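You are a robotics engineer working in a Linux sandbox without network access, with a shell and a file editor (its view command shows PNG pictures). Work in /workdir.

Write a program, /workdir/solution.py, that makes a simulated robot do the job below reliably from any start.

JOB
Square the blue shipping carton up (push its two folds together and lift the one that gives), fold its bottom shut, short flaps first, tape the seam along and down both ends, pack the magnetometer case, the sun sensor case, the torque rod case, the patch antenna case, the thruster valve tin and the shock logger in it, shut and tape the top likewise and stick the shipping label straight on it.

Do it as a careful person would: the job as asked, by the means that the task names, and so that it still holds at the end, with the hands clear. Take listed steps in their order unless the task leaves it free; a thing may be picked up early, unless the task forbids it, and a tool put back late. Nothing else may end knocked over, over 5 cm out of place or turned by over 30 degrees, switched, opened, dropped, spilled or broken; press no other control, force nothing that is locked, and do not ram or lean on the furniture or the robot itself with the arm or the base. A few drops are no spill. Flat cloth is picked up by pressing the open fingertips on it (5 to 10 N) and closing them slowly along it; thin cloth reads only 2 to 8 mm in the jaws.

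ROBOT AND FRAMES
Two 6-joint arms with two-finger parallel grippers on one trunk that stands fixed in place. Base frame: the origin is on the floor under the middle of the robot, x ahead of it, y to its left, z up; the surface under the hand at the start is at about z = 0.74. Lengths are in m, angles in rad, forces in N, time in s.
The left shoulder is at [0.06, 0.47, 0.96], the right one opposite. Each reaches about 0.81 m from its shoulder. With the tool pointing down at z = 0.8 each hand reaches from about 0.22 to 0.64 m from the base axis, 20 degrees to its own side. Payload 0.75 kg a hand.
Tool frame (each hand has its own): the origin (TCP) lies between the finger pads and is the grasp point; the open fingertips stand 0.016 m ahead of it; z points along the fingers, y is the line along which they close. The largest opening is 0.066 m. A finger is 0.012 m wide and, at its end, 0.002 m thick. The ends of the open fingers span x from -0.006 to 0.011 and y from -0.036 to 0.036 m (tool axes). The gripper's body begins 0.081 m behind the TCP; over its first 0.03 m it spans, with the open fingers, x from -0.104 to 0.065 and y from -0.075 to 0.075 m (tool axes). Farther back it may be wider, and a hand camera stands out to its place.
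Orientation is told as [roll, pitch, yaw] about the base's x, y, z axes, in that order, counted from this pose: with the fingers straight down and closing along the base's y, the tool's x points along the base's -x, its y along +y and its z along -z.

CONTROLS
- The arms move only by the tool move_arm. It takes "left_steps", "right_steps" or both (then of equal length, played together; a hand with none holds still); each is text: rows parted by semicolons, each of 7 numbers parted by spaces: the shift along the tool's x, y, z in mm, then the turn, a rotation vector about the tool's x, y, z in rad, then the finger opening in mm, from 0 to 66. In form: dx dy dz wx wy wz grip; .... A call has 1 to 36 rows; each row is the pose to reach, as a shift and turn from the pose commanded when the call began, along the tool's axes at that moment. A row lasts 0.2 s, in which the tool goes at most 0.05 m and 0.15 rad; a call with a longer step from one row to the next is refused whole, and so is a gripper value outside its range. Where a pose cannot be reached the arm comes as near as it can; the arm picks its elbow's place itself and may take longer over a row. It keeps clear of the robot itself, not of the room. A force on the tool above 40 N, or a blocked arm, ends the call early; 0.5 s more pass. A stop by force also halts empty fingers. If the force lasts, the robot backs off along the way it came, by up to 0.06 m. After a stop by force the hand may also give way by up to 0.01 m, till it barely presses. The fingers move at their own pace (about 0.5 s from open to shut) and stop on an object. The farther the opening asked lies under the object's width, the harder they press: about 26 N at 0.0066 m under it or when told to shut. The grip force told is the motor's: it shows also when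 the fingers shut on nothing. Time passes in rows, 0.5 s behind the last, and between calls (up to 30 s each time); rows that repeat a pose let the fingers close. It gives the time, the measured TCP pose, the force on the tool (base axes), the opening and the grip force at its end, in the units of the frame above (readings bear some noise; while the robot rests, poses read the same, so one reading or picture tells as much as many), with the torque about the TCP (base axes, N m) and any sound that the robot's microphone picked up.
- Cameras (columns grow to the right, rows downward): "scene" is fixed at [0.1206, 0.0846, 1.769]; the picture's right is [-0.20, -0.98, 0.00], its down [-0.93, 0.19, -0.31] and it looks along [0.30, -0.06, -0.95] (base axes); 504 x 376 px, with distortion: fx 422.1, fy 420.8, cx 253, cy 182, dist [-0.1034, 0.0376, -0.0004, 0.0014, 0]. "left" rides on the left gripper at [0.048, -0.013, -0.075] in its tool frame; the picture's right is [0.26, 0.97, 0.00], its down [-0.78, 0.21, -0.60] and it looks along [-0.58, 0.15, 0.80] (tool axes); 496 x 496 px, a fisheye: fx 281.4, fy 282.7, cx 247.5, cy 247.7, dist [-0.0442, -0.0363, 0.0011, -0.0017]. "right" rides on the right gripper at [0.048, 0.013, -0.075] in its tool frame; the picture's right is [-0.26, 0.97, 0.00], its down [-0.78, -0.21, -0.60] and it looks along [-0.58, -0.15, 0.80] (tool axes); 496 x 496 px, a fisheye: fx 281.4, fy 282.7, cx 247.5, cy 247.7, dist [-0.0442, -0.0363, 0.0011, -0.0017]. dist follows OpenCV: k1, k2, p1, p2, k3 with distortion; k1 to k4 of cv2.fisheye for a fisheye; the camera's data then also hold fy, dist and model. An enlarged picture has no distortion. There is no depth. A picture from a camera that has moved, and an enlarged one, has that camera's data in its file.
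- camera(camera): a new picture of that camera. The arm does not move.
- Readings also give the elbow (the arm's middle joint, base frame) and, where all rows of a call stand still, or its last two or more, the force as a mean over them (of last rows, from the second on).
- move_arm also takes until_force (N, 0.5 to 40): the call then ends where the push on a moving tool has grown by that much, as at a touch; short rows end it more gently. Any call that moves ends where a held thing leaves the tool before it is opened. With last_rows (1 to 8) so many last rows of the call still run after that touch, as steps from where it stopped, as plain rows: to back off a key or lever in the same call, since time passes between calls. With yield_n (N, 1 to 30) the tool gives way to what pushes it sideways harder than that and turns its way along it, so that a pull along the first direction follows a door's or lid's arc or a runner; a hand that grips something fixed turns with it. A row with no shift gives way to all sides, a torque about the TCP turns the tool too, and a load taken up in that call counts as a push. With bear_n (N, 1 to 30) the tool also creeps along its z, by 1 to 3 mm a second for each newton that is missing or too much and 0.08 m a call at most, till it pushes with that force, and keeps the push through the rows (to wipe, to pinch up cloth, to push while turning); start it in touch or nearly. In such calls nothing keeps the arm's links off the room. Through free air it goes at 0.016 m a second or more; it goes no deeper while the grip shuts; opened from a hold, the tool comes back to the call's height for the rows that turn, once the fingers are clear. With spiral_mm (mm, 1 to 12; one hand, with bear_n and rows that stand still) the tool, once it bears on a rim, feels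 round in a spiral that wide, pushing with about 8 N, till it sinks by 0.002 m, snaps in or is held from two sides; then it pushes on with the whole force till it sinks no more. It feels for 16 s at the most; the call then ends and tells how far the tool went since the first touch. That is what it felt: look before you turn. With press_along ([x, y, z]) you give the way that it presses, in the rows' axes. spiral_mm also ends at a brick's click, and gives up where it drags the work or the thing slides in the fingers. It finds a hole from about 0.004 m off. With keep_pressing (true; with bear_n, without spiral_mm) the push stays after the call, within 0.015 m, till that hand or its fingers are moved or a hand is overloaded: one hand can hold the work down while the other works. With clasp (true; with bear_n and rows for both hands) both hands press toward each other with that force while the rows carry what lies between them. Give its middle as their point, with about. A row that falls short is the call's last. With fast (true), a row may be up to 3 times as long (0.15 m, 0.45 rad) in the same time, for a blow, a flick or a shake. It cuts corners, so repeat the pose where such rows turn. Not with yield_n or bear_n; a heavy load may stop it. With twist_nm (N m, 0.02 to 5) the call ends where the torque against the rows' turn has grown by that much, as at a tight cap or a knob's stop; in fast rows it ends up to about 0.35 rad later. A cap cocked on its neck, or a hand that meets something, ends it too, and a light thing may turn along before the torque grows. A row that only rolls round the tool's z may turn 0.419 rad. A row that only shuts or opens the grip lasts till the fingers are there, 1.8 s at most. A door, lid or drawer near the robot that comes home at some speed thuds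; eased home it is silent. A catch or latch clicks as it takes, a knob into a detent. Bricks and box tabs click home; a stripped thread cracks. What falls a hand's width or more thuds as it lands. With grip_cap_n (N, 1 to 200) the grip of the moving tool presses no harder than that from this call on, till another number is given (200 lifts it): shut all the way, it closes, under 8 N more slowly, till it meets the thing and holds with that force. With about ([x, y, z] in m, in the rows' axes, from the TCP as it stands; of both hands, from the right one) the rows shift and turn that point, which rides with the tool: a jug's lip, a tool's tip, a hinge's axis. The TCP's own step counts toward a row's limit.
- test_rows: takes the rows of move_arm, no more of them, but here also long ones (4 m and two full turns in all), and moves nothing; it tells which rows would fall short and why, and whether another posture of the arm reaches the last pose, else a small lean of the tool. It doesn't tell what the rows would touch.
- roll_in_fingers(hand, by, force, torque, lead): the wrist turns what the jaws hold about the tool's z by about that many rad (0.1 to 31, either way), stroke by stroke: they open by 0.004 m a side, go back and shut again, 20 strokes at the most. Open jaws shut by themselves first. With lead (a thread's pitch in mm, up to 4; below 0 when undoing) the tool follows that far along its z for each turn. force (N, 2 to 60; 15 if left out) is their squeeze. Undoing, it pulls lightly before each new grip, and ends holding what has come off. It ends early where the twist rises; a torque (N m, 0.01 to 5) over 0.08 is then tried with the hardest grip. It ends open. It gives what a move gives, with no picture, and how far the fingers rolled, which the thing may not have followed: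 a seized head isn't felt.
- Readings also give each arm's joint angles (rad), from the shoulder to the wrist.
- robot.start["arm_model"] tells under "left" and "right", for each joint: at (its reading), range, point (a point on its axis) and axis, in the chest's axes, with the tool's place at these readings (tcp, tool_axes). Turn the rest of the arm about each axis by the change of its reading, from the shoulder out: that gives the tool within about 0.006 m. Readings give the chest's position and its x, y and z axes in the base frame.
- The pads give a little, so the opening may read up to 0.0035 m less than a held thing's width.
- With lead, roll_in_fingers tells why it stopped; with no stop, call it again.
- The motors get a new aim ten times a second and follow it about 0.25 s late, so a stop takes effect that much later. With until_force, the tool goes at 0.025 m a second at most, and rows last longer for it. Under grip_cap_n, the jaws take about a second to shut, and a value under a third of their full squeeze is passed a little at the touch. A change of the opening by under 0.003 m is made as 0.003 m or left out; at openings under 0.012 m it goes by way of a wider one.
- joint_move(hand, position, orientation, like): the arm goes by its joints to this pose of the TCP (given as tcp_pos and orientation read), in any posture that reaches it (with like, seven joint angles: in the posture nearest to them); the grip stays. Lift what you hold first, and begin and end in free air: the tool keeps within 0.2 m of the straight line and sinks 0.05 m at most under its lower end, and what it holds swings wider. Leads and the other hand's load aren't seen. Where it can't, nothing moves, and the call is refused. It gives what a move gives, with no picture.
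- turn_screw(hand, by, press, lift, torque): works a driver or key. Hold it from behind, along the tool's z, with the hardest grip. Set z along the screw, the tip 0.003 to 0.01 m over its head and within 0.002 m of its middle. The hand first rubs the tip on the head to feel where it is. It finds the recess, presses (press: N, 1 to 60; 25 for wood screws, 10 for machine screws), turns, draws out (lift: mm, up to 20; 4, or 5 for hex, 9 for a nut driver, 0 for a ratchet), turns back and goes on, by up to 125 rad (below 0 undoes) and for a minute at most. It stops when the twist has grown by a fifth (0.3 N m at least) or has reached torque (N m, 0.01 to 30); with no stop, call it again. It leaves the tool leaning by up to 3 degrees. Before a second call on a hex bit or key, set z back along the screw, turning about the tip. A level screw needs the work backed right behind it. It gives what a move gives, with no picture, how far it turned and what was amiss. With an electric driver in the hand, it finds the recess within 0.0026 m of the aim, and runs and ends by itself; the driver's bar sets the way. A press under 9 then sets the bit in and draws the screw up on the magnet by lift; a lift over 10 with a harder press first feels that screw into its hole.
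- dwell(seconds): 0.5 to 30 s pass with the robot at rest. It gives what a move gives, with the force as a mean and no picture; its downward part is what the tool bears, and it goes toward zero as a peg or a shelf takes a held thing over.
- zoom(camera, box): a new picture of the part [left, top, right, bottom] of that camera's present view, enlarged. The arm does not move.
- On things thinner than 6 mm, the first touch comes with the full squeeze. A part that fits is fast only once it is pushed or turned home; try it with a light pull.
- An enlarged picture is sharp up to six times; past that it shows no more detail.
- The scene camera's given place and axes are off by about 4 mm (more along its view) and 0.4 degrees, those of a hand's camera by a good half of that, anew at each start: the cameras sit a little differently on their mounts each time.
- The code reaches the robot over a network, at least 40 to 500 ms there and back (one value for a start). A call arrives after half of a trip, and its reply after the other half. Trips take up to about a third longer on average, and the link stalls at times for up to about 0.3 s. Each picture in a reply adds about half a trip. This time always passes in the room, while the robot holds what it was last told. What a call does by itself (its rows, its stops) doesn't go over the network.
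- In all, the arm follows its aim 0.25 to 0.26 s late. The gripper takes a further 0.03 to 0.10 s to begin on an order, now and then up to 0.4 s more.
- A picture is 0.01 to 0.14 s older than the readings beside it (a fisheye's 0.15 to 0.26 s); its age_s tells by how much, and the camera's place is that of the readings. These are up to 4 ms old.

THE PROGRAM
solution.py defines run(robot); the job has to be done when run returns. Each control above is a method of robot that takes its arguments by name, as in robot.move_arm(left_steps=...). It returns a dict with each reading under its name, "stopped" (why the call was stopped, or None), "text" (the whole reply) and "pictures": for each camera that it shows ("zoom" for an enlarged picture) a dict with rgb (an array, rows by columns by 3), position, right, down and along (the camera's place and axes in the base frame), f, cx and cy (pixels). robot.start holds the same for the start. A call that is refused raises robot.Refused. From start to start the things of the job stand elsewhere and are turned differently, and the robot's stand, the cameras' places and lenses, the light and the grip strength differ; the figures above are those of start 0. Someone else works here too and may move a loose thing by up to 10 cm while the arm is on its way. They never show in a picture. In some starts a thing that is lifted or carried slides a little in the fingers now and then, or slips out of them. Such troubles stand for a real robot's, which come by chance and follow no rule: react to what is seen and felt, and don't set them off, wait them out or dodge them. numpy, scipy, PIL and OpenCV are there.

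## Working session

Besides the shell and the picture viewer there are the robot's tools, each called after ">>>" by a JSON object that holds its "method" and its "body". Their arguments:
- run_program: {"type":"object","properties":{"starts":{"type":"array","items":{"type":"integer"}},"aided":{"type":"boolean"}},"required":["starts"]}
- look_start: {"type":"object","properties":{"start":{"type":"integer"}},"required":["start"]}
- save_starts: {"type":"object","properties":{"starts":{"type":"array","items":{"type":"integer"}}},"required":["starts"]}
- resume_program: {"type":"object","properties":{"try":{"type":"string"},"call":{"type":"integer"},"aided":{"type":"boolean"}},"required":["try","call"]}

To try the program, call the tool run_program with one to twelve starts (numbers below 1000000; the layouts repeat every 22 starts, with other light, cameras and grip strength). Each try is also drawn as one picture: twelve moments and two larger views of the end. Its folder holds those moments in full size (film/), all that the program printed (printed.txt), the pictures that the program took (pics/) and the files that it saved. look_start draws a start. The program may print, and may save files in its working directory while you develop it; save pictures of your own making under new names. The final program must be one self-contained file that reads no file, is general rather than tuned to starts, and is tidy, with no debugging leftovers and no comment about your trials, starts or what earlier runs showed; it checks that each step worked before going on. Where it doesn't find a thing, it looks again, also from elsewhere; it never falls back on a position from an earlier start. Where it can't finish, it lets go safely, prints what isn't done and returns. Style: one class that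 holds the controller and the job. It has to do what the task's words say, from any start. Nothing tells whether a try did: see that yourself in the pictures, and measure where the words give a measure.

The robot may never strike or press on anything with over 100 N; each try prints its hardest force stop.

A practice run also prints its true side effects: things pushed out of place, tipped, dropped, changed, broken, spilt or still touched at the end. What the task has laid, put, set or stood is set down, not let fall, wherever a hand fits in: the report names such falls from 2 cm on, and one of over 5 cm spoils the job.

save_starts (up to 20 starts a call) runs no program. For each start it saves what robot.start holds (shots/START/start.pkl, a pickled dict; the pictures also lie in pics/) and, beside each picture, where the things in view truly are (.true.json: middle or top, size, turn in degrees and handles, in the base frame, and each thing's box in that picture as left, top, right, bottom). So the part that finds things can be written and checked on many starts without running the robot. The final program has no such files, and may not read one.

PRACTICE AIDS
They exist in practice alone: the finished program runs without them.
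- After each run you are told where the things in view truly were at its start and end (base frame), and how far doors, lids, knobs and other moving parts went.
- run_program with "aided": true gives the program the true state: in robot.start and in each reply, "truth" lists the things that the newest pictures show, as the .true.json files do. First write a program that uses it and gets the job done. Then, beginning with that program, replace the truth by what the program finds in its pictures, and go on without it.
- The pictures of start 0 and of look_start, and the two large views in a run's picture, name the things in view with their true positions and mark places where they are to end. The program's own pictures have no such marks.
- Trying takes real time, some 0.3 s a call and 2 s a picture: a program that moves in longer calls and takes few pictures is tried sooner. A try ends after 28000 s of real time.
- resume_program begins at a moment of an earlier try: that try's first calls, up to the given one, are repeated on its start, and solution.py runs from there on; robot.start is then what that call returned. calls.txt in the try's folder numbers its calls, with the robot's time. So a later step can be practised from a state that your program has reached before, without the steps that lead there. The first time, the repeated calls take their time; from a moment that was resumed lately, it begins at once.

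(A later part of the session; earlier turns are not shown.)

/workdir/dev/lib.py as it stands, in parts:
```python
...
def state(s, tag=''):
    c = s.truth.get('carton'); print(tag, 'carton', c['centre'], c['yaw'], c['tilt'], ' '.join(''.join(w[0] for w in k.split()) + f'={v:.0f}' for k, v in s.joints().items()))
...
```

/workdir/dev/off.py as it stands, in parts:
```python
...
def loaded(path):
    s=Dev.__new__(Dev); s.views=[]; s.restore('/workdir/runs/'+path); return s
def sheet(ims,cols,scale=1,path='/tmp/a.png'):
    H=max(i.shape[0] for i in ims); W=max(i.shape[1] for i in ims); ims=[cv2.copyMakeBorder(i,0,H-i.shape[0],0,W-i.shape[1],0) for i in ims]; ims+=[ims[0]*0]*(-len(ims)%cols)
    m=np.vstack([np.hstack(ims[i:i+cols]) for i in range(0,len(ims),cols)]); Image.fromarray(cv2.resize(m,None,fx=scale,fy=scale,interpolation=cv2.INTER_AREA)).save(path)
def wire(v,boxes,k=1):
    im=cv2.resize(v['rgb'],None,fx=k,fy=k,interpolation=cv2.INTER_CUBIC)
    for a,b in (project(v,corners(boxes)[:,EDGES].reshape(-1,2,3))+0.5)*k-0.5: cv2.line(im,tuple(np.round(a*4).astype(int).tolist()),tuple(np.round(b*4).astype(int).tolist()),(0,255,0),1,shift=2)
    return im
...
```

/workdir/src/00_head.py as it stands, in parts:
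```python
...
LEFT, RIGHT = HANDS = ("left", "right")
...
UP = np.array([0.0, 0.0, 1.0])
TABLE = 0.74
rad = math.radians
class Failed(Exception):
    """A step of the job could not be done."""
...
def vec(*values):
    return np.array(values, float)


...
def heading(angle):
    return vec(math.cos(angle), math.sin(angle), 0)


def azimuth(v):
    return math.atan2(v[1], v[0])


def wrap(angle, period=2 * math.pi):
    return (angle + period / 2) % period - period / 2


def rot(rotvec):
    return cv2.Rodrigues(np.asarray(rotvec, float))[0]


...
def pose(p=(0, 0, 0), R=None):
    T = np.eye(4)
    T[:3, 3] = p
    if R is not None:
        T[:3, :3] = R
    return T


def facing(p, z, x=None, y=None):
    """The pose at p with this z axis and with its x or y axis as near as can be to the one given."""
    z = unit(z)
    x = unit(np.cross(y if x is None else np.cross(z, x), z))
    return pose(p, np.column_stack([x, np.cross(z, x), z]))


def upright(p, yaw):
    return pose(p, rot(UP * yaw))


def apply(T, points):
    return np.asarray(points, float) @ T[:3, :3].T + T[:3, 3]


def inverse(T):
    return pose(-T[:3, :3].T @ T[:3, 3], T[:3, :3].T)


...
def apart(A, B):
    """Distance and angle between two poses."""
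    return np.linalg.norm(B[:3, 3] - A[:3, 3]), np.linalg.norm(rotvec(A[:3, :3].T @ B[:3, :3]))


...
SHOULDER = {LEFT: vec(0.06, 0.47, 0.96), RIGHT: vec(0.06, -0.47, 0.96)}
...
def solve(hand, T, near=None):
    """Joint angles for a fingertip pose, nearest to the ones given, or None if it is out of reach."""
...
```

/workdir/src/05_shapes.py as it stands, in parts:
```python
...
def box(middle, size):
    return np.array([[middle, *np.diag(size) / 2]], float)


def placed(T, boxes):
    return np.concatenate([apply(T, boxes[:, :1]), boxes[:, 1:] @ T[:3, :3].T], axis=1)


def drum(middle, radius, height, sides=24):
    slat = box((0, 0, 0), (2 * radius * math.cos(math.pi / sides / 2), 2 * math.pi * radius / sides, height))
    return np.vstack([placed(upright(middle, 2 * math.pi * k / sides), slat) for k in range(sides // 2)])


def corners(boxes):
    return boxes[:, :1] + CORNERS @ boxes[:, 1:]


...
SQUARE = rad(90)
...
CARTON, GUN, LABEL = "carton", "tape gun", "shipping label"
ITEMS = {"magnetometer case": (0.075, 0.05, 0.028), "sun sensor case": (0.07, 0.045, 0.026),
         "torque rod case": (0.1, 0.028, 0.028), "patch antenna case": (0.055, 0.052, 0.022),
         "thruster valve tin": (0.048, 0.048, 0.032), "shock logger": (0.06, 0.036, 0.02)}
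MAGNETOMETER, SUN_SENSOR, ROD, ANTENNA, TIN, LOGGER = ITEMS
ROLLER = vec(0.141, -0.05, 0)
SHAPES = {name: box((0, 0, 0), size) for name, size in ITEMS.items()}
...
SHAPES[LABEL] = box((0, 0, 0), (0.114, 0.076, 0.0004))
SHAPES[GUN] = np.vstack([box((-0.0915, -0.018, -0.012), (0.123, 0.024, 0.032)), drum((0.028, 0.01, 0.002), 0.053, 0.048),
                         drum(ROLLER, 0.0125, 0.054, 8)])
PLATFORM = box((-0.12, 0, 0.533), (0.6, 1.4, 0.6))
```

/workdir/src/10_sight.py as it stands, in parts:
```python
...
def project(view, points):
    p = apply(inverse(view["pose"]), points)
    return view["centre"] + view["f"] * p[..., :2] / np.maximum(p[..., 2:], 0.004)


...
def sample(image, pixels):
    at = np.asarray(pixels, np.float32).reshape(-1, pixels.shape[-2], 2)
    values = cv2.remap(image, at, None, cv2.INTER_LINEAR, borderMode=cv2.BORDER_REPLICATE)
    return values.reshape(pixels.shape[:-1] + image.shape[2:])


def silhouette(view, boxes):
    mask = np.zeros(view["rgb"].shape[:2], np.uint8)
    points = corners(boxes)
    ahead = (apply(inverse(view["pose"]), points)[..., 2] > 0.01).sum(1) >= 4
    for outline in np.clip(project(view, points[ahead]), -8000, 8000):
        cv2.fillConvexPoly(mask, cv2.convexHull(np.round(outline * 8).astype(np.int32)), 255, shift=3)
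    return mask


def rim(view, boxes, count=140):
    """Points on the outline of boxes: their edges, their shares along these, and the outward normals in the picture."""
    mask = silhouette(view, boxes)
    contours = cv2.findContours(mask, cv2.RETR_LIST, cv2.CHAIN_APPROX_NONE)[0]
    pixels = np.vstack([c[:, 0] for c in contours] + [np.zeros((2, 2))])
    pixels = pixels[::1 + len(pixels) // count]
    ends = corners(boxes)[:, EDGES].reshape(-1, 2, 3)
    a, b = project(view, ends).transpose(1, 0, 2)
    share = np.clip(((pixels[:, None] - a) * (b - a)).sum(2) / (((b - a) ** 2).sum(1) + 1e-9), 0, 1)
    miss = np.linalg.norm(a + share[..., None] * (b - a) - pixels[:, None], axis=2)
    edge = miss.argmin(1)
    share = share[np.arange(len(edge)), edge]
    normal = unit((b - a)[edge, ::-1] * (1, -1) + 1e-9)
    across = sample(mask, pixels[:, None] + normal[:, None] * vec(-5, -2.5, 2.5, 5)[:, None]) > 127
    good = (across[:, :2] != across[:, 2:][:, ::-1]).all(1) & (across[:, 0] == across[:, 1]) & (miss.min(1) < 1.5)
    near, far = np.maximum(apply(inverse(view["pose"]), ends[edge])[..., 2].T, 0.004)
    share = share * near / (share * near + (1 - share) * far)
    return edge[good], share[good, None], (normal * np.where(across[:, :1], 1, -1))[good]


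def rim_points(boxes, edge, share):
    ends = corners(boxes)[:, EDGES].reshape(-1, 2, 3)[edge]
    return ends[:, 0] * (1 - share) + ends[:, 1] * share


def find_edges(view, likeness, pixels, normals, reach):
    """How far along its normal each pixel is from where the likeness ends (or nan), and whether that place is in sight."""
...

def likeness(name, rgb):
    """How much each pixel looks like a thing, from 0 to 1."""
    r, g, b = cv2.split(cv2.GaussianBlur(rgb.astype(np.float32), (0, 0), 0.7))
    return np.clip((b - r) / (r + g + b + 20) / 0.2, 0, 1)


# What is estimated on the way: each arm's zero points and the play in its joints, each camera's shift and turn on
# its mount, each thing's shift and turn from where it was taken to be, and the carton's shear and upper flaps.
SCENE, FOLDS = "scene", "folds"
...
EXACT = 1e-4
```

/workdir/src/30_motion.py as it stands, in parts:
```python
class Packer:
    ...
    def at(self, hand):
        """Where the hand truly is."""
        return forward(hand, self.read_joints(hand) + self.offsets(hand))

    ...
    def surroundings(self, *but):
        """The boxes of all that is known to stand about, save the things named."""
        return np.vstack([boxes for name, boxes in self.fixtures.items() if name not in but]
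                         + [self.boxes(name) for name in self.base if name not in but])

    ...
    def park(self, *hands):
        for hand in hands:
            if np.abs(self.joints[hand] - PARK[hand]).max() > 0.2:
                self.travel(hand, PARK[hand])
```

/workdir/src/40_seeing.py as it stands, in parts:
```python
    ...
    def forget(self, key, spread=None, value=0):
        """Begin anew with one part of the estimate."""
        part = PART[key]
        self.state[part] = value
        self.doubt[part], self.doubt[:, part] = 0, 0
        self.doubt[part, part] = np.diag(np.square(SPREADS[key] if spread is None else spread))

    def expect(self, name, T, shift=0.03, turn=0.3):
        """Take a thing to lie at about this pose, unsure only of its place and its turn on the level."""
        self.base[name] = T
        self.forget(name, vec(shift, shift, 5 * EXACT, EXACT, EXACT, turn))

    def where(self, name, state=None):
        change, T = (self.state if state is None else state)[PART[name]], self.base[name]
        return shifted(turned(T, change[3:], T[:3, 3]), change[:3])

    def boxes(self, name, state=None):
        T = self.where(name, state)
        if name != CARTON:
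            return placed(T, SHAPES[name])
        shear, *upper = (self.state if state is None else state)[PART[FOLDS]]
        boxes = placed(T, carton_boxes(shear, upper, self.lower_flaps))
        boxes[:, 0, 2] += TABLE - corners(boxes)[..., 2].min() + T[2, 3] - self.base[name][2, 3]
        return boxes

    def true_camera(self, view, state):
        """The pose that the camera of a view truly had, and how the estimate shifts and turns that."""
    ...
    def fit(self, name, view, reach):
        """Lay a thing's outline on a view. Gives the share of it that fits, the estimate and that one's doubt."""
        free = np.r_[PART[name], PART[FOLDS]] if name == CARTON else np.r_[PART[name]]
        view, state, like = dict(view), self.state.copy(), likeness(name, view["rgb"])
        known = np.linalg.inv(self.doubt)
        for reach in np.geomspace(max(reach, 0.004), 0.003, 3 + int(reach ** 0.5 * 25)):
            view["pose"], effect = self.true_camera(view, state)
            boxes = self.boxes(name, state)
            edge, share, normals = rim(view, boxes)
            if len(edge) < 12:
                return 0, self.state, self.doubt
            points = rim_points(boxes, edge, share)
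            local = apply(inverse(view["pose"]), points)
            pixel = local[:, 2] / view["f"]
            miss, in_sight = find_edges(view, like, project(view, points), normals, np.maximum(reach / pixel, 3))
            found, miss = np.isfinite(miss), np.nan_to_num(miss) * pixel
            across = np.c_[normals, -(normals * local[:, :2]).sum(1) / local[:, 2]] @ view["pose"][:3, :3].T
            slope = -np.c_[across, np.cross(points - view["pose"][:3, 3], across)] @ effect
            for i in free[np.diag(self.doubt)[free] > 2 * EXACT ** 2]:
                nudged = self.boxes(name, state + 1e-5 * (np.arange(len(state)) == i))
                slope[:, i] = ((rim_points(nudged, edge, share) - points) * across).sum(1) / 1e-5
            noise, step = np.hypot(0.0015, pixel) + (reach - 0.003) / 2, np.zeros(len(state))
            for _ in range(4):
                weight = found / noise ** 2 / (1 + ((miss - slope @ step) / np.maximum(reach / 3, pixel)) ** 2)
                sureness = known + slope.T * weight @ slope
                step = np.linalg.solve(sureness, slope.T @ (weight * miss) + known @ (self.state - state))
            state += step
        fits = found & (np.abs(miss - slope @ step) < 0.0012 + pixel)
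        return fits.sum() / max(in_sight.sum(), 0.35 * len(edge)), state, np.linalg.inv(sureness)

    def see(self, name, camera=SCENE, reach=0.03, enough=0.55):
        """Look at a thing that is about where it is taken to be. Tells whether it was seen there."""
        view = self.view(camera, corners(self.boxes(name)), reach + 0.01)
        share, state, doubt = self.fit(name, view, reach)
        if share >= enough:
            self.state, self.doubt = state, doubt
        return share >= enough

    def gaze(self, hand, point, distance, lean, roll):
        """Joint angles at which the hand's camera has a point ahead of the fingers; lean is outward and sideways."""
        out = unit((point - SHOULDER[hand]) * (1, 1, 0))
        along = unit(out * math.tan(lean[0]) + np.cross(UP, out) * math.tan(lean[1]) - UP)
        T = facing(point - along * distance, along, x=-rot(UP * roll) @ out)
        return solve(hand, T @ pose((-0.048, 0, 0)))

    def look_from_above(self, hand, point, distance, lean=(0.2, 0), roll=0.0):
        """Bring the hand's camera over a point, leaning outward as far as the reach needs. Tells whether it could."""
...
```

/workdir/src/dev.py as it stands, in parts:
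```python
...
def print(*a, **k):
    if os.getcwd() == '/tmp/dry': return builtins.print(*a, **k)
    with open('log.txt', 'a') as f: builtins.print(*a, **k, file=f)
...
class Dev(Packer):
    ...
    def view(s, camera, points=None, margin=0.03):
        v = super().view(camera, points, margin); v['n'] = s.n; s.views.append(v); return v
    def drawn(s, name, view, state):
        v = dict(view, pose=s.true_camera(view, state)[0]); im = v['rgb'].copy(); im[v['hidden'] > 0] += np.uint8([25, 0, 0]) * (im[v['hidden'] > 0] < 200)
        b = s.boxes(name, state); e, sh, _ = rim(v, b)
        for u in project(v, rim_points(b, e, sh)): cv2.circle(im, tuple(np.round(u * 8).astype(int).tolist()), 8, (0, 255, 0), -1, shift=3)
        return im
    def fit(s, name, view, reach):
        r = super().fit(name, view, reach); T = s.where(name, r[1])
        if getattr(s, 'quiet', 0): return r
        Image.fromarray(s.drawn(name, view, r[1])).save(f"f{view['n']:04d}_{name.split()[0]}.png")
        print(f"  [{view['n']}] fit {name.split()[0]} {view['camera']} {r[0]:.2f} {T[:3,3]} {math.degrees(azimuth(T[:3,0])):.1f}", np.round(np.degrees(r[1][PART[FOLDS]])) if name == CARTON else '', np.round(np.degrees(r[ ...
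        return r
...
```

View /tmp/a.png

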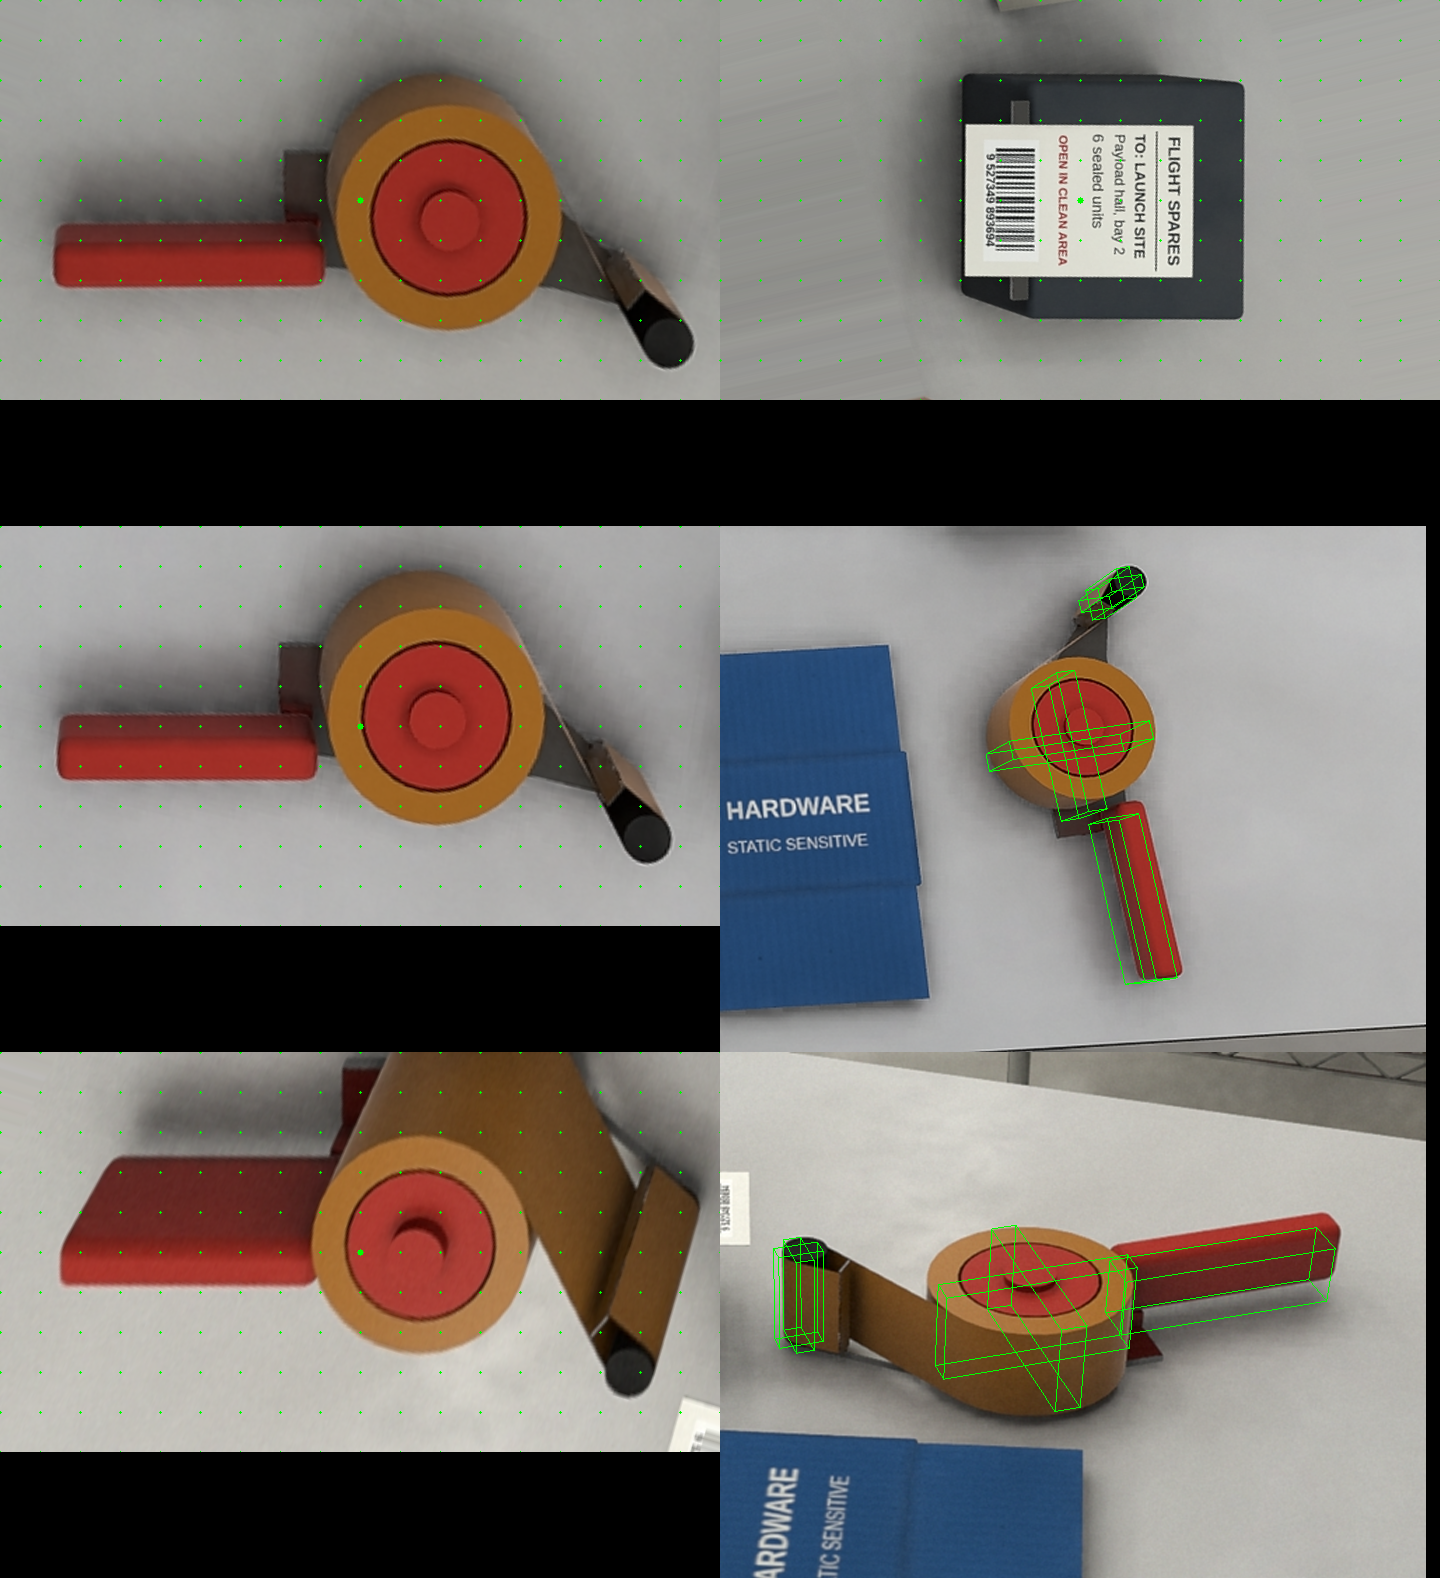

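```bash
cd /workdir/src; python3 - <<'E'
s=open('10_sight.py').read()
a=s.index('def likeness('); b=s.index('# What is estimated')
s=s[:a]+'''HUES = {CARTON: (210, 25), GUN: (15, 30), MAGNETOMETER: (137, 30), SUN_SENSOR: (48, 12), ROD: (260, 25), LOGGER: (23, 13)}


def likeness(name, rgb):
    """How much each pixel looks like a thing, from 0 to 1. Colours are taken relative to the light table."""
    image = cv2.GaussianBlur(rgb.astype(np.float32), (0, 0), 0.7)
    plain = image[np.ptp(image, axis=2) < 0.25 * image.max(2)]
    if len(plain) > 1000:
        image = image * 160 / np.percentile(plain, 75, axis=0).astype(np.float32)
    hue, saturation, value = cv2.split(cv2.cvtColor(image / 160, cv2.COLOR_RGB2HSV))
    dark = np.clip((0.5 - value) / 0.25, 0, 1) * np.clip((0.5 - saturation) / 0.15, 0, 1)
    if name == ANTENNA:
        return dark
    if name == TIN:
        return np.clip((0.75 - value) / 0.22, 0, 1) * np.clip((0.25 - saturation) / 0.1, 0, 1) * (value > 0.28)
    if name == LABEL:
        return np.clip((image.min(2) / 160 - 0.4) / 0.45, 0, 1)
    middle, width = HUES[name]
    like = np.clip((saturation * value / (value + 0.08) - 0.15) / 0.2, 0, 1)
    like *= np.clip((width - np.abs(wrap(hue - middle, 360))) / 5, 0, 1)
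    return np.maximum(like, dark) if name == GUN else like


def level_grid(low, high, cell, z):
    x, y = np.meshgrid(*[np.arange(a, b, cell) for a, b in zip(low, high)])
    return np.stack([x, y, np.full_like(x, z)], axis=2)


def likely_places(view, like, boxes, middle, area, turns):
    """The best few (x, y, turn) in an area at which the outline of boxes, turned about a middle, would match a view."""
    size = np.linalg.norm(corners(boxes) - middle, axis=2).max()
    cell = max(0.0015, size / 60)
    half = int(1.6 * size / cell) + 5
    grid = level_grid(area[0] - half * cell, area[1] + half * cell, cell, middle[2])
    pixels = project(view, grid)
    level = sample(like, pixels) * (sample(view["hidden"], pixels) == 0)
    ray = grid.mean((0, 1)) - view["pose"][:3, 3]
    scores = []
    for turn in turns:
        points = (corners(boxes) - middle) @ rot(UP * turn).T
        mask = filled((2 * half + 1,) * 2, (points - points[..., 2:] * ray / ray[2])[..., :2] / cell + half) // 255
        inner, outer = mask - cv2.erode(mask, None, iterations=3), cv2.dilate(mask, None, iterations=4) - mask
        scores.append(cv2.filter2D(level, -1, inner / inner.sum() - outer / outer.sum())[half:-half, half:-half])
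    best, places = np.max(scores, axis=0), []
    while len(places) < 3 and best.max() > 0.2:
        row, column = np.unravel_index(best.argmax(), best.shape)
        places.append((*grid[row + half, column + half, :2], turns[np.argmax([s[row, column] for s in scores])]))
        cv2.circle(best, (int(column), int(row)), half // 2, 0, -1)
    return places


'''+s[b:]
a=s.index('def silhouette('); b=s.index('def rim(')
s=s[:a]+'''def filled(shape, outlines):
    mask = np.zeros(shape, np.uint8)
    for outline in np.clip(outlines, -8000, 8000):
        cv2.fillConvexPoly(mask, cv2.convexHull(np.round(outline * 8).astype(np.int32)), 255, shift=3)
    return mask


def silhouette(view, boxes):
    points = corners(boxes)
    ahead = (apply(inverse(view["pose"]), points)[..., 2] > 0.01).sum(1) >= 4
    return filled(view["rgb"].shape[:2], project(view, points[ahead]))


'''+s[b:]
open('10_sight.py','w').write(s)
E
cat > /tmp/v.py <<'E'
exec(open('/workdir/dev/off.py').read())
from scipy.optimize import least_squares
def strip(a,b,z0,z1):
    a,b=vec(*a,0),vec(*b,0); return placed(upright((a+b)/2+UP*(z0+z1)/2,azimuth(b-a)),box((0,0,0),(math.dist(a,b),0.001,z1-z0)))
def gun(p):
    return np.vstack([box(p[0:3],p[3:6]),drum(p[6:9],p[9],p[10]),drum(p[11:14],p[14],p[15],8),strip(p[16:18],p[18:20],p[8]-p[10]/2,p[8]+p[10]/2),strip(p[18:20],(p[11]+0.009,p[12]+0.009),p[8]-p[10]/2,p[8]+p[10]/2)])
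p0=vec(-0.09,-0.018,0.0,0.128,0.022,0.036, 0.028,0.01,0,0.053,0.048, 0.141,-0.05,0,0.0125,0.052, 0.07,0.043,0.125,-0.028)
S=[loaded(f'054_start{st}/data.pkl') for st in (9,13,17)]; V=[]
for i,s in enumerate(S):
    for cam in (SCENE,RIGHT):
        v=s.D[GUN,cam]; v['pose']=s.true_camera(v,s.state)[0]; V.append((v,s.where(GUN),likeness(GUN,v['rgb'])))
x=np.r_[p0,np.zeros(18)]
def B(x,k): d=x[20+3*k:23+3*k]; return placed(V[k][1]@upright((d[0],d[1],0),d[2]),gun(x[:20]))
for reach in (0.012,0.008,0.005,0.004,0.003):
    obs=[]
    for k,(v,G,like) in enumerate(V):
        e,sh,n=rim(v,B(x,k),300); P=rim_points(B(x,k),e,sh); px=apply(inverse(v['pose']),P)[:,2]/v['f']; U=project(v,P); m,_=find_edges(v,like,U,n,np.maximum(reach/px,3)); ok=np.isfinite(m); obs.append((e[ok],sh[ok],n[ok],U[ok]+n[ok]*m[ok,None],px[ok],ok.mean()))
    f=lambda x:np.concatenate([((project(V[k][0],rim_points(B(x,k),e,sh))-T)*n).sum(1)*px for k,(e,sh,n,T,px,_) in enumerate(obs)]+[(x[:20]-p0)*0.15,x[20:]*np.tile((1,1,0.2),6)*0.7])
    r=least_squares(f,x,loss='cauchy',f_scale=reach/4,x_scale=0.01); x=r.x
print(np.round(x[:20]*1000,1),np.round(x[20:].reshape(6,3)*1000,1),[round(o[-1],2) for o in obs],np.median(abs(r.fun)))
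ims=[]
for k,(v,G,like) in enumerate(V):
    im=v['rgb'].copy(); e,sh,n=rim(v,B(x,k),300)
    for u in project(v,rim_points(B(x,k),e,sh)): cv2.circle(im,tuple(np.round(u*8).astype(int).tolist()),6,(0,255,0),-1,shift=3)
    ims.append(im)
sheet(ims[0::2]+ims[1::2],3,1.2)
E
python3 /tmp/v.py
```

```text
[-86.6 -16.9   1.3 129.9  18.4  30.1  36.9  10.2   0.2  53.1  53.5 141.  -49.1   0.5  11.5  56.7  73.3  49.5 111.1 -18.2] [[-0.3 -0.   1. ]
 [ 1.7  1.6  2.4]
 [ 0.3 -3.2 -3.7]
 [ 1.  -1.5  0.2]
 [-3.   2.2  2.2]
 [-2.5  0.3 -1.2]] [np.float64(0.81), np.float64(0.89), np.float64(0.84), np.float64(0.87), np.float64(0.97), np.float64(0.85)] 0.00022181797104968968
```

View /tmp/a.png

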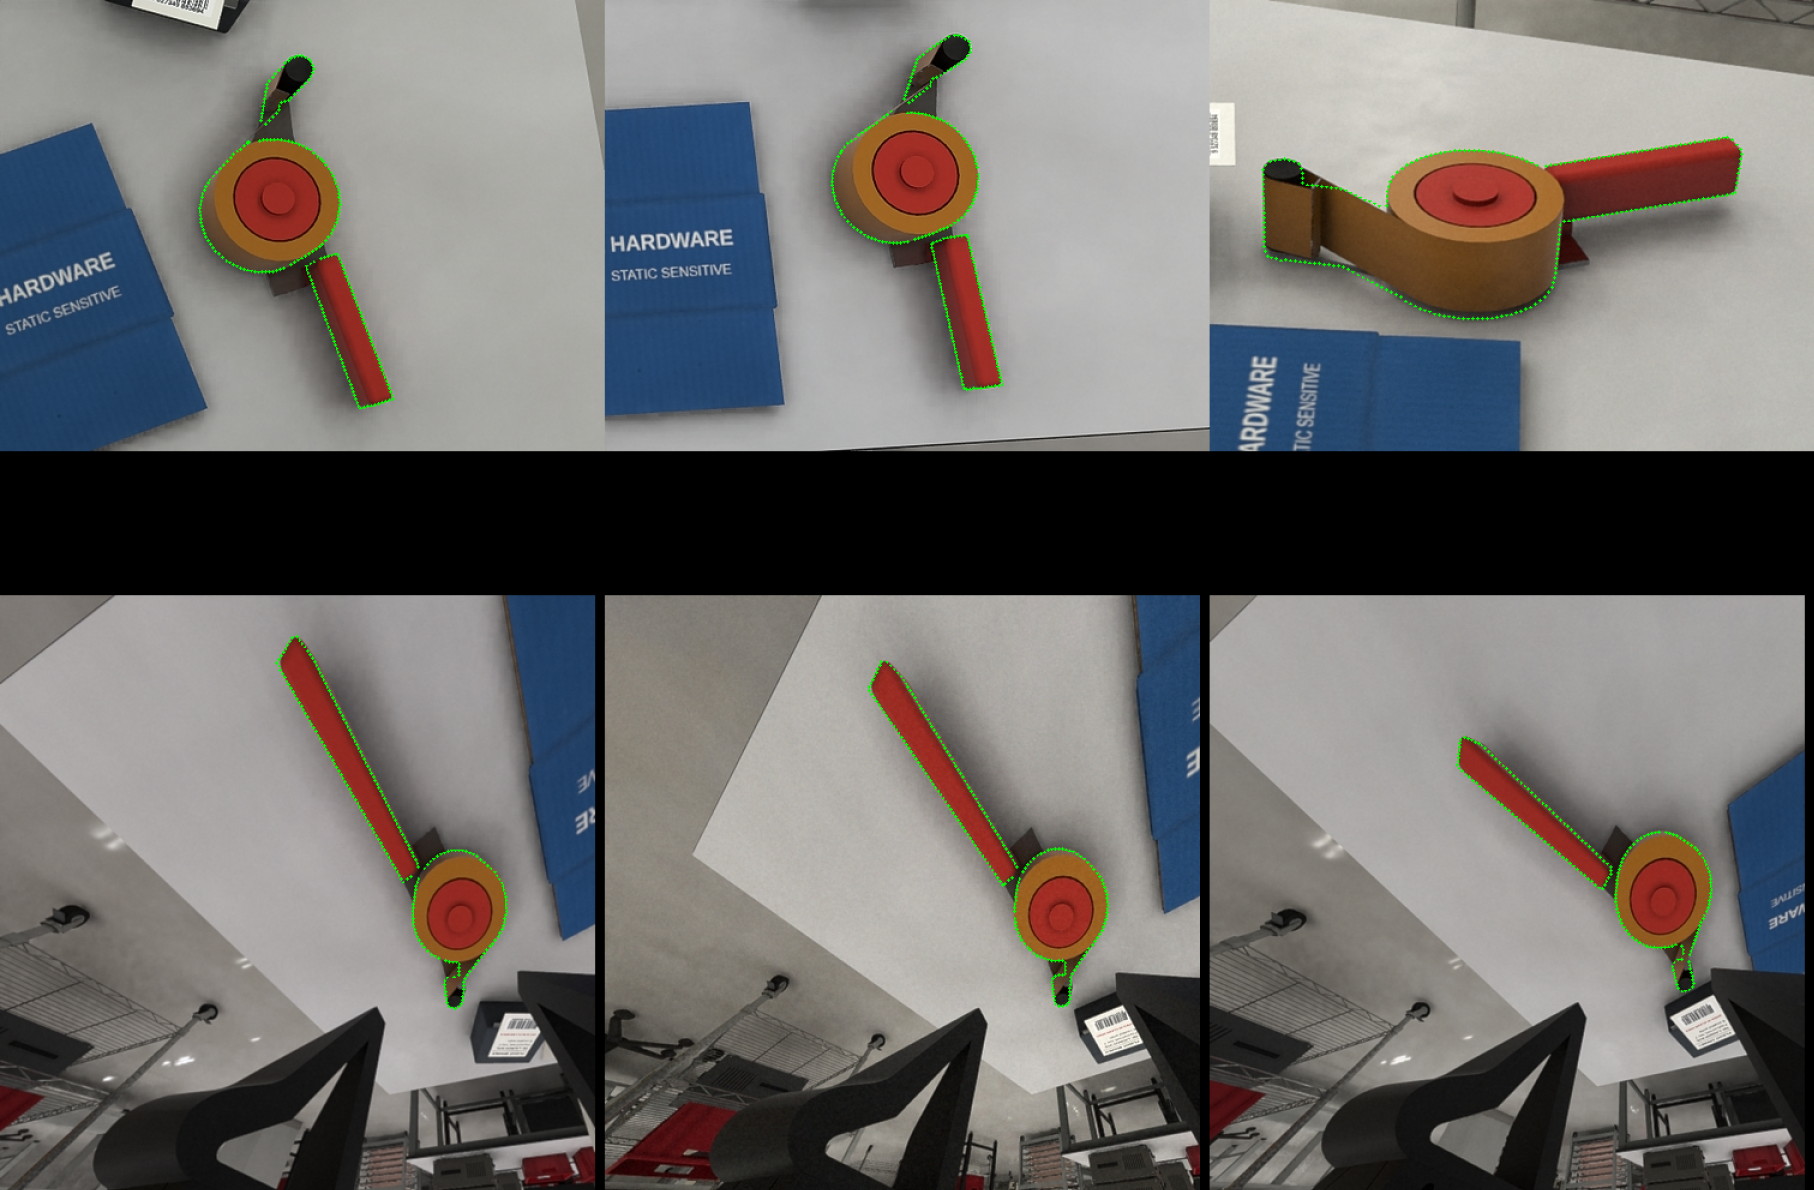

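```bash
cd /workdir/src; python3 - <<'E'
s=open('05_shapes.py').read()
a=s.index('SHAPES[GUN] ='); b=s.index('PLATFORM =')
s=s[:a]+'''SHAPES[GUN] = np.vstack([box((-0.0866, -0.017, 0.001), (0.13, 0.0185, 0.03)), drum((0.037, 0.01, 0), 0.053, 0.0535),
                         drum(ROLLER, 0.0115, 0.0565, 8),
                         placed(upright((0.092, 0.016, 0), rad(-61)), box((0, 0, 0), (0.078, 0.001, 0.053))),
                         placed(upright((0.13, -0.029, 0), rad(-29)), box((0, 0, 0), (0.045, 0.001, 0.053)))])
LID = drum((0, 0, ITEMS[TIN][2] / 2 - 0.0005), ITEMS[TIN][0] / 2, 0.001)
HEIGHTS = {GUN: 0.029, LABEL: 0.075, **{name: size[2] / 2 for name, size in ITEMS.items()}}
FEEDER = box((0.028, 0, -0.039), (0.125, 0.125, 0.074))
'''+s[b:]
s=s.replace("ROLLER = vec(0.141, -0.05, 0)","ROLLER = vec(0.141, -0.049, 0)")
open('05_shapes.py','w').write(s)
s=open('10_sight.py').read()
b=s.index('# What is estimated')
s=s[:b]+'''def table_edge(view):
    """The x of the table's near edge: the last place, going away from the robot, where the level grows much lighter."""
    grid = level_grid((0.12, -0.45), (0.4, 0.45), 0.002, TABLE)
    light = sample(view["rgb"].max(2).astype(np.float32), project(view, grid))
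    rise = np.median(light[:, 5:] - light[:, :-5], axis=0) / np.median(light[:, -20:])
    return grid[0, 2 + np.flatnonzero(rise >= min(0.1, rise.max()))[-1], 0]


def board_foot(view, others):
    """The pose of the foot of the board with the instructions: the nearest long dark line behind the things."""
    grid = level_grid((0.5, -0.55), (0.95, 0.55), 0.002, TABLE)
    pixels = project(view, grid)
    lines = cv2.morphologyEx(sample(view["rgb"].max(2), pixels), cv2.MORPH_BLACKHAT, np.ones((1, 7), np.uint8))
    lines = np.minimum(lines, 12) * (cv2.dilate(sample(silhouette(view, others), pixels), None, iterations=4) == 0)
    turns, scores = np.radians(np.arange(-30, 31)), []
    for turn in turns:
        line = filled((201, 201), [100 + np.outer((-95, 95), heading(turn + SQUARE)[:2])])
        scores.append(cv2.filter2D(lines.astype(np.float32), -1, line / line.sum(), borderType=cv2.BORDER_CONSTANT))
    turn, row, column = np.unravel_index(np.argmax(scores), np.shape(scores))
    column = np.flatnonzero(scores[turn][row] > 0.6 * np.max(scores))[0]
    return upright(grid[row, column], turns[turn])


'''+s[b:]
open('10_sight.py','w').write(s)
s=open('40_seeing.py').read()
s=s.replace("return placed(T, SHAPES[name])","return placed(T, LID if name == TIN and seen else SHAPES[name])").replace("def boxes(self, name, state=None):","def boxes(self, name, state=None, seen=False):\n        \"\"\"A thing's boxes, or those of them whose outline is looked for.\"\"\"")
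s=s.replace("boxes = self.boxes(name, state)\n","boxes = self.boxes(name, state, True)\n").replace("(np.arange(len(state)) == i))","(np.arange(len(state)) == i), True)")
s=s.replace("T = facing(point - along * distance, along, x=-rot(UP * roll) @ out)\n        return solve(hand, T @ pose((-0.048, 0, 0)))","T = facing(point - along * distance, along, x=-rot(UP * roll) @ out)\n        return solve(hand, T @ pose((-0.03, 0, 0)))")
s+='''
    def seek(self, name, camera, area, turns, view=None):
        """Search an area, given by two corners, for a thing that may have turned by these angles."""
        T, before = self.where(name), (self.state.copy(), self.doubt.copy(), self.base[name])
        view = view or self.view(camera, corners(box((*np.mean(area, 0), T[2, 3]), (*np.ptp(area, axis=0), 0))), 0.08)
        like = likeness(name, view["rgb"])
        for x, y, turn in likely_places(view, like, self.boxes(name, seen=True), T[:3, 3], np.array(area), turns):
            self.expect(name, pose((x, y, self.base[name][2, 3]), rot(UP * turn) @ T[:3, :3]), 0.015, 0.15)
            if self.see(name, camera, 0.012 if name in (CARTON, GUN) else 0.006):
                return True
        self.state, self.doubt, self.base[name] = before
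        return False

    def find(self, name, area, view=None):
        """Search an area for a thing: with the scene camera, with the arms out of its way, and from the hands."""
        turns = np.radians({CARTON: np.arange(-48, 49, 3), GUN: np.arange(0, 360, 4), LABEL: np.arange(-60, 61, 5),
                            TIN: [0]}.get(name, np.arange(0, 180, 10)))
        if self.seek(name, SCENE, area, turns, view):
            return
        free = [hand for hand in HANDS if not self.held[hand]]
        self.park(*free)
        if self.seek(name, SCENE, area, turns) or self.seek(name, SCENE, WORKTOP, turns):
            return
        for x, y in level_grid(np.add(area[0], 0.1), area[1], 0.2, 0)[..., :2].reshape(-1, 2):
            for hand in sorted(free, key=lambda hand: abs(SHOULDER[hand][1] - y))[:1]:
                self.park(*set(free) - {hand})
                near = ((x - 0.14, y - 0.14), (x + 0.14, y + 0.14))
                if self.look_from_above(hand, vec(x, y, TABLE), 0.3) and self.seek(name, hand, near, turns):
                    return
        raise Failed(f"the {name} is nowhere to be seen")

    def check_place(self, name):
        """Make sure of where a thing is, which someone may have moved. Tells whether it is where it was."""
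        T = self.where(name)
        self.loosen(name, 0.005, 0.05)
        if not self.see(name, SCENE, 0.012):
            self.find(name, (T[:2, 3] - 0.15, T[:2, 3] + 0.15))
        return np.dot(apart(T, self.where(name)), (1, 0.05 * (name != TIN))) < 0.012

    def loosen(self, name, shift=0.03, turn=0.3):
        """Allow that a thing has shifted and turned on the level."""
        self.expect(name, pose((*self.where(name)[:2, 3], self.base[name][2, 3]), self.where(name)[:3, :3]), shift, turn)

    def survey(self):
        """Find all that the job needs, and what stands round it."""
        self.park(*sorted(HANDS, key=lambda hand: abs(self.at(hand)[1, 3]), reverse=True))
        whole = self.view(SCENE, corners(box((0.5, 0, TABLE), (0.75, 1, 0))))
        self.forget(FOLDS, [0.003] + [EXACT] * 4, (rad(2), 0, 0, 0, 0))
        self.expect(CARTON, facing((0.4, 0, TABLE), (-1, 0, 0), x=(0, 1, 0)))
        self.find(CARTON, ((0.25, -0.35), (0.65, 0.2)), whole)
        for names, area in ((ITEMS, ((0.22, -0.25), (0.74, 0.6))), ((GUN, LABEL), ((0.32, -0.68), (0.82, -0.2)))):
            view = self.view(SCENE, corners(box((*np.mean(area, 0), TABLE), (*np.ptp(area, axis=0), 0.1))), 0.04)
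            for name in names:
                self.expect(name, pose((*np.mean(area, 0), TABLE + HEIGHTS[name])))
                self.find(name, area, view)
        self.fixtures["feeder"] = placed(self.where(LABEL), FEEDER)
        self.edge = table_edge(whole)
        foot = board_foot(whole, self.surroundings("table", "platform"))
        self.fixtures["board"] = placed(foot @ pose(R=rot((0, rad(20), 0))), box((0.05, 0, 0.2), (0.1, 0.6, 0.4)))
'''
open('40_seeing.py','w').write(s)
s=open('05_shapes.py').read()
s+="WORKTOP = ((0.2, -0.72), (0.85, 0.72))\n"
open('05_shapes.py','w').write(s)
s=open('dev.py').read()
s=s.replace("b = s.boxes(name, state);","b = s.boxes(name, state, True);")
open('dev.py','w').write(s)
E
cat > /tmp/v.py <<'E'
exec(open('/workdir/dev/off.py').read())
ims=[]
for st in (9,13,17):
    s=loaded(f'054_start{st}/data.pkl'); v=s.D['table']; v['pose']=s.true_camera(v,s.state)[0]; s.quiet=1
    for n in (CARTON,*ITEMS,GUN,LABEL):
        T=s.where(n); t0=time.time(); turns=np.radians({CARTON: np.arange(-48, 49, 3), GUN: np.arange(0, 360, 4), LABEL: np.arange(-60, 61, 5),TIN: [0]}.get(n, np.arange(0, 180, 10)))
        P=likely_places(v,likeness(n,v['rgb']),s.boxes(n,seen=True),T[:3,3],np.array(WORKTOP),turns); o=f"{st} {n[:8]:8} {time.time()-t0:.1f}s "+' '.join(str(np.round([(p[0]-T[0,3])*1000,(p[1]-T[1,3])*1000,math.degrees(p[2])]).astype(int)) for p in P[:2])
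        for k,w in s.D.items():
            if isinstance(k,tuple) and k[0]==n:
                s.expect(n,T@upright((0.003,0.002,0),0.05),0.015,0.15); r=s.fit(n,w,0.008); d=inverse(T)@s.where(n,r[1]); o+=f" | {k[1][:2]} {r[0]:.2f} {np.round(d[:2,3]*1000,1)} {math.degrees(azimuth(d[:3,0])):.1f}"
        s.expect(n,T); print(o)
    s.fixtures['feeder']=placed(s.where(LABEL),FEEDER); e=table_edge(v); F=board_foot(v,s.surroundings('table','platform')); print(e,F[:3,3],azimuth(F[:3,0]))
    ims.append(wire(v,np.vstack([s.fixtures['feeder'],box((e,0,TABLE),(0,1,0)),placed(F@pose(R=rot((0,rad(20),0))),box((0,0,0.2),(0,0.6,0.4)))]),1.3))
sheet(ims,3)
E
python3 /tmp/v.py
```

```text
9 carton   0.4s [1 1 0] [-60 196   0]
9 magnetom 0.8s [8 0 0] | sc 0.48 [1.6 0.3] 1.9 | ri 0.70 [1.5 6.5] -0.7
9 sun sens 0.6s [3 1 0] | sc 0.87 [ 0.9 -1.2] 0.5 | le 0.94 [ 3.1 -1.4] -0.5
9 torque r 0.5s  | sc 0.48 [1.6 1.2] -0.7 | le 0.47 [-0.1  6.1] -0.4
9 patch an 0.6s [5 0 0] [ 175 -701   80] | sc 0.86 [ 0.5 -1.1] -0.8 | le 0.91 [ 0.8 -3.5] -0.1
9 thruster 0.1s [1 0 0] [-374 -143    0] | sc 0.99 [-1.7 -0.9] 5.7 | le 0.82 [ 0.8 -3.2] 2.0
9 shock lo 0.5s [4 1 0] [  24 -659   20] | sc 0.95 [ 1.6 -0.6] 0.9 | le 1.00 [ 3.2 -0.3] 0.3
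9 tape gun 1.3s [-1 -5  0] | sc 0.78 [-0.3 -0.1] 0.1 | ri 0.84 [1.9 1.8] 0.1
9 shipping 0.6s [1 1 0] [-386  466   35] | sc 1.00 [-0.4 -0.2] -0.3 | ri 0.69 [0.5 3.3] -0.5
0.2480000000000001 [ 0.71 -0.07  0.74] 0.0
13 carton   0.4s [-1 -2  0] [  -1 -210    0]
13 magnetom 0.8s [ 6 -3  0] | sc 0.75 [ 1.3 -3.7] -0.2 | le 0.74 [ 1.7 -3.2] 0.3
13 sun sens 0.6s [ 2 -2  0] | sc 0.92 [-4.  -0.5] 0.3 | le 0.91 [-4.3 -1. ] 0.4
13 torque r 0.4s [ 6 -1  0] | sc 0.55 [-3.7  0.3] -0.1 | ri 0.45 [-1.8 -0.2] 1.5
13 patch an 0.6s [  93 -436   30] [ 1 -2  0] | sc 0.88 [-1.6  3.4] 0.2 | ri 0.90 [-5.4 -1.6] -0.1
13 thruster 0.1s [ 1 -2  0] [-332 -241    0] | sc 0.98 [-1.8  5. ] 4.4 | le 0.82 [-5.7  1.6] 1.3
13 shock lo 0.5s [ 3 -5  0] [  -8 -753  160] | sc 0.93 [-3.4 -3.2] 0.1 | le 0.98 [-0.7 -5.3] -0.5
13 tape gun 1.2s [ 0 -7  0] | sc 0.80 [ 0.3 -3.1] -0.2 | ri 0.85 [ 0.9 -0.8] -0.0
13 shipping 0.6s [ 1 -2  0] [-317  556    5] | sc 0.90 [-0.  -3.1] -0.0 | ri 0.71 [ 0.7 -0.9] -0.1
0.2480000000000001 [ 0.714 -0.192  0.74 ] 0.0
17 carton   0.3s [ 5 -7  0] [  45 -207    0]
17 magnetom 0.7s [  6 -17   0] | sc 0.64 [-1.9  0.6] -2.7 | le 0.89 [0.4 1.5] -0.8
17 sun sens 0.6s [ 5 -7  0] | sc 0.72 [ 1.5 -0.1] -0.2 | le 0.93 [ 3.5 -1.1] -0.2
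17 torque r 0.4s [  6 -15   0] [-17  27   0] | sc 0.57 [0.3 0.7] 1.6 | le 0.52 [-1.9 -0.2] -0.1
17 patch an 0.5s [ 303 -644  160] [ 354 -629  170] | sc 0.78 [-0.7  0.1] -1.1 | le 0.88 [-1.9  2.5] 0.0
17 thruster 0.1s [1 4 0] [-351   80    0] | sc 1.00 [ 1.2 -0.9] 3.5 | le 0.84 [ 1.  -0.6] 6.1
17 shock lo 0.5s [ 6 -8  0] [ 211 -877  170] | sc 0.92 [1.3 1.2] -0.3 | le 0.98 [ 0.6 -0.4] 0.5
17 tape gun 1.2s [ -3 -11   0] [  -3 1205   96] | sc 0.91 [-2.8  2.4] 0.3 | ri 0.81 [-3.4  1.8] -0.1
17 shipping 0.6s [ 1 -5  0] [-297  931  -20] | sc 0.72 [-3.3 -2.4] -0.2 | ri 0.77 [-3.   0.5] -0.4
0.2460000000000001 [ 0.684 -0.078  0.74 ] -0.03490658503988659
```

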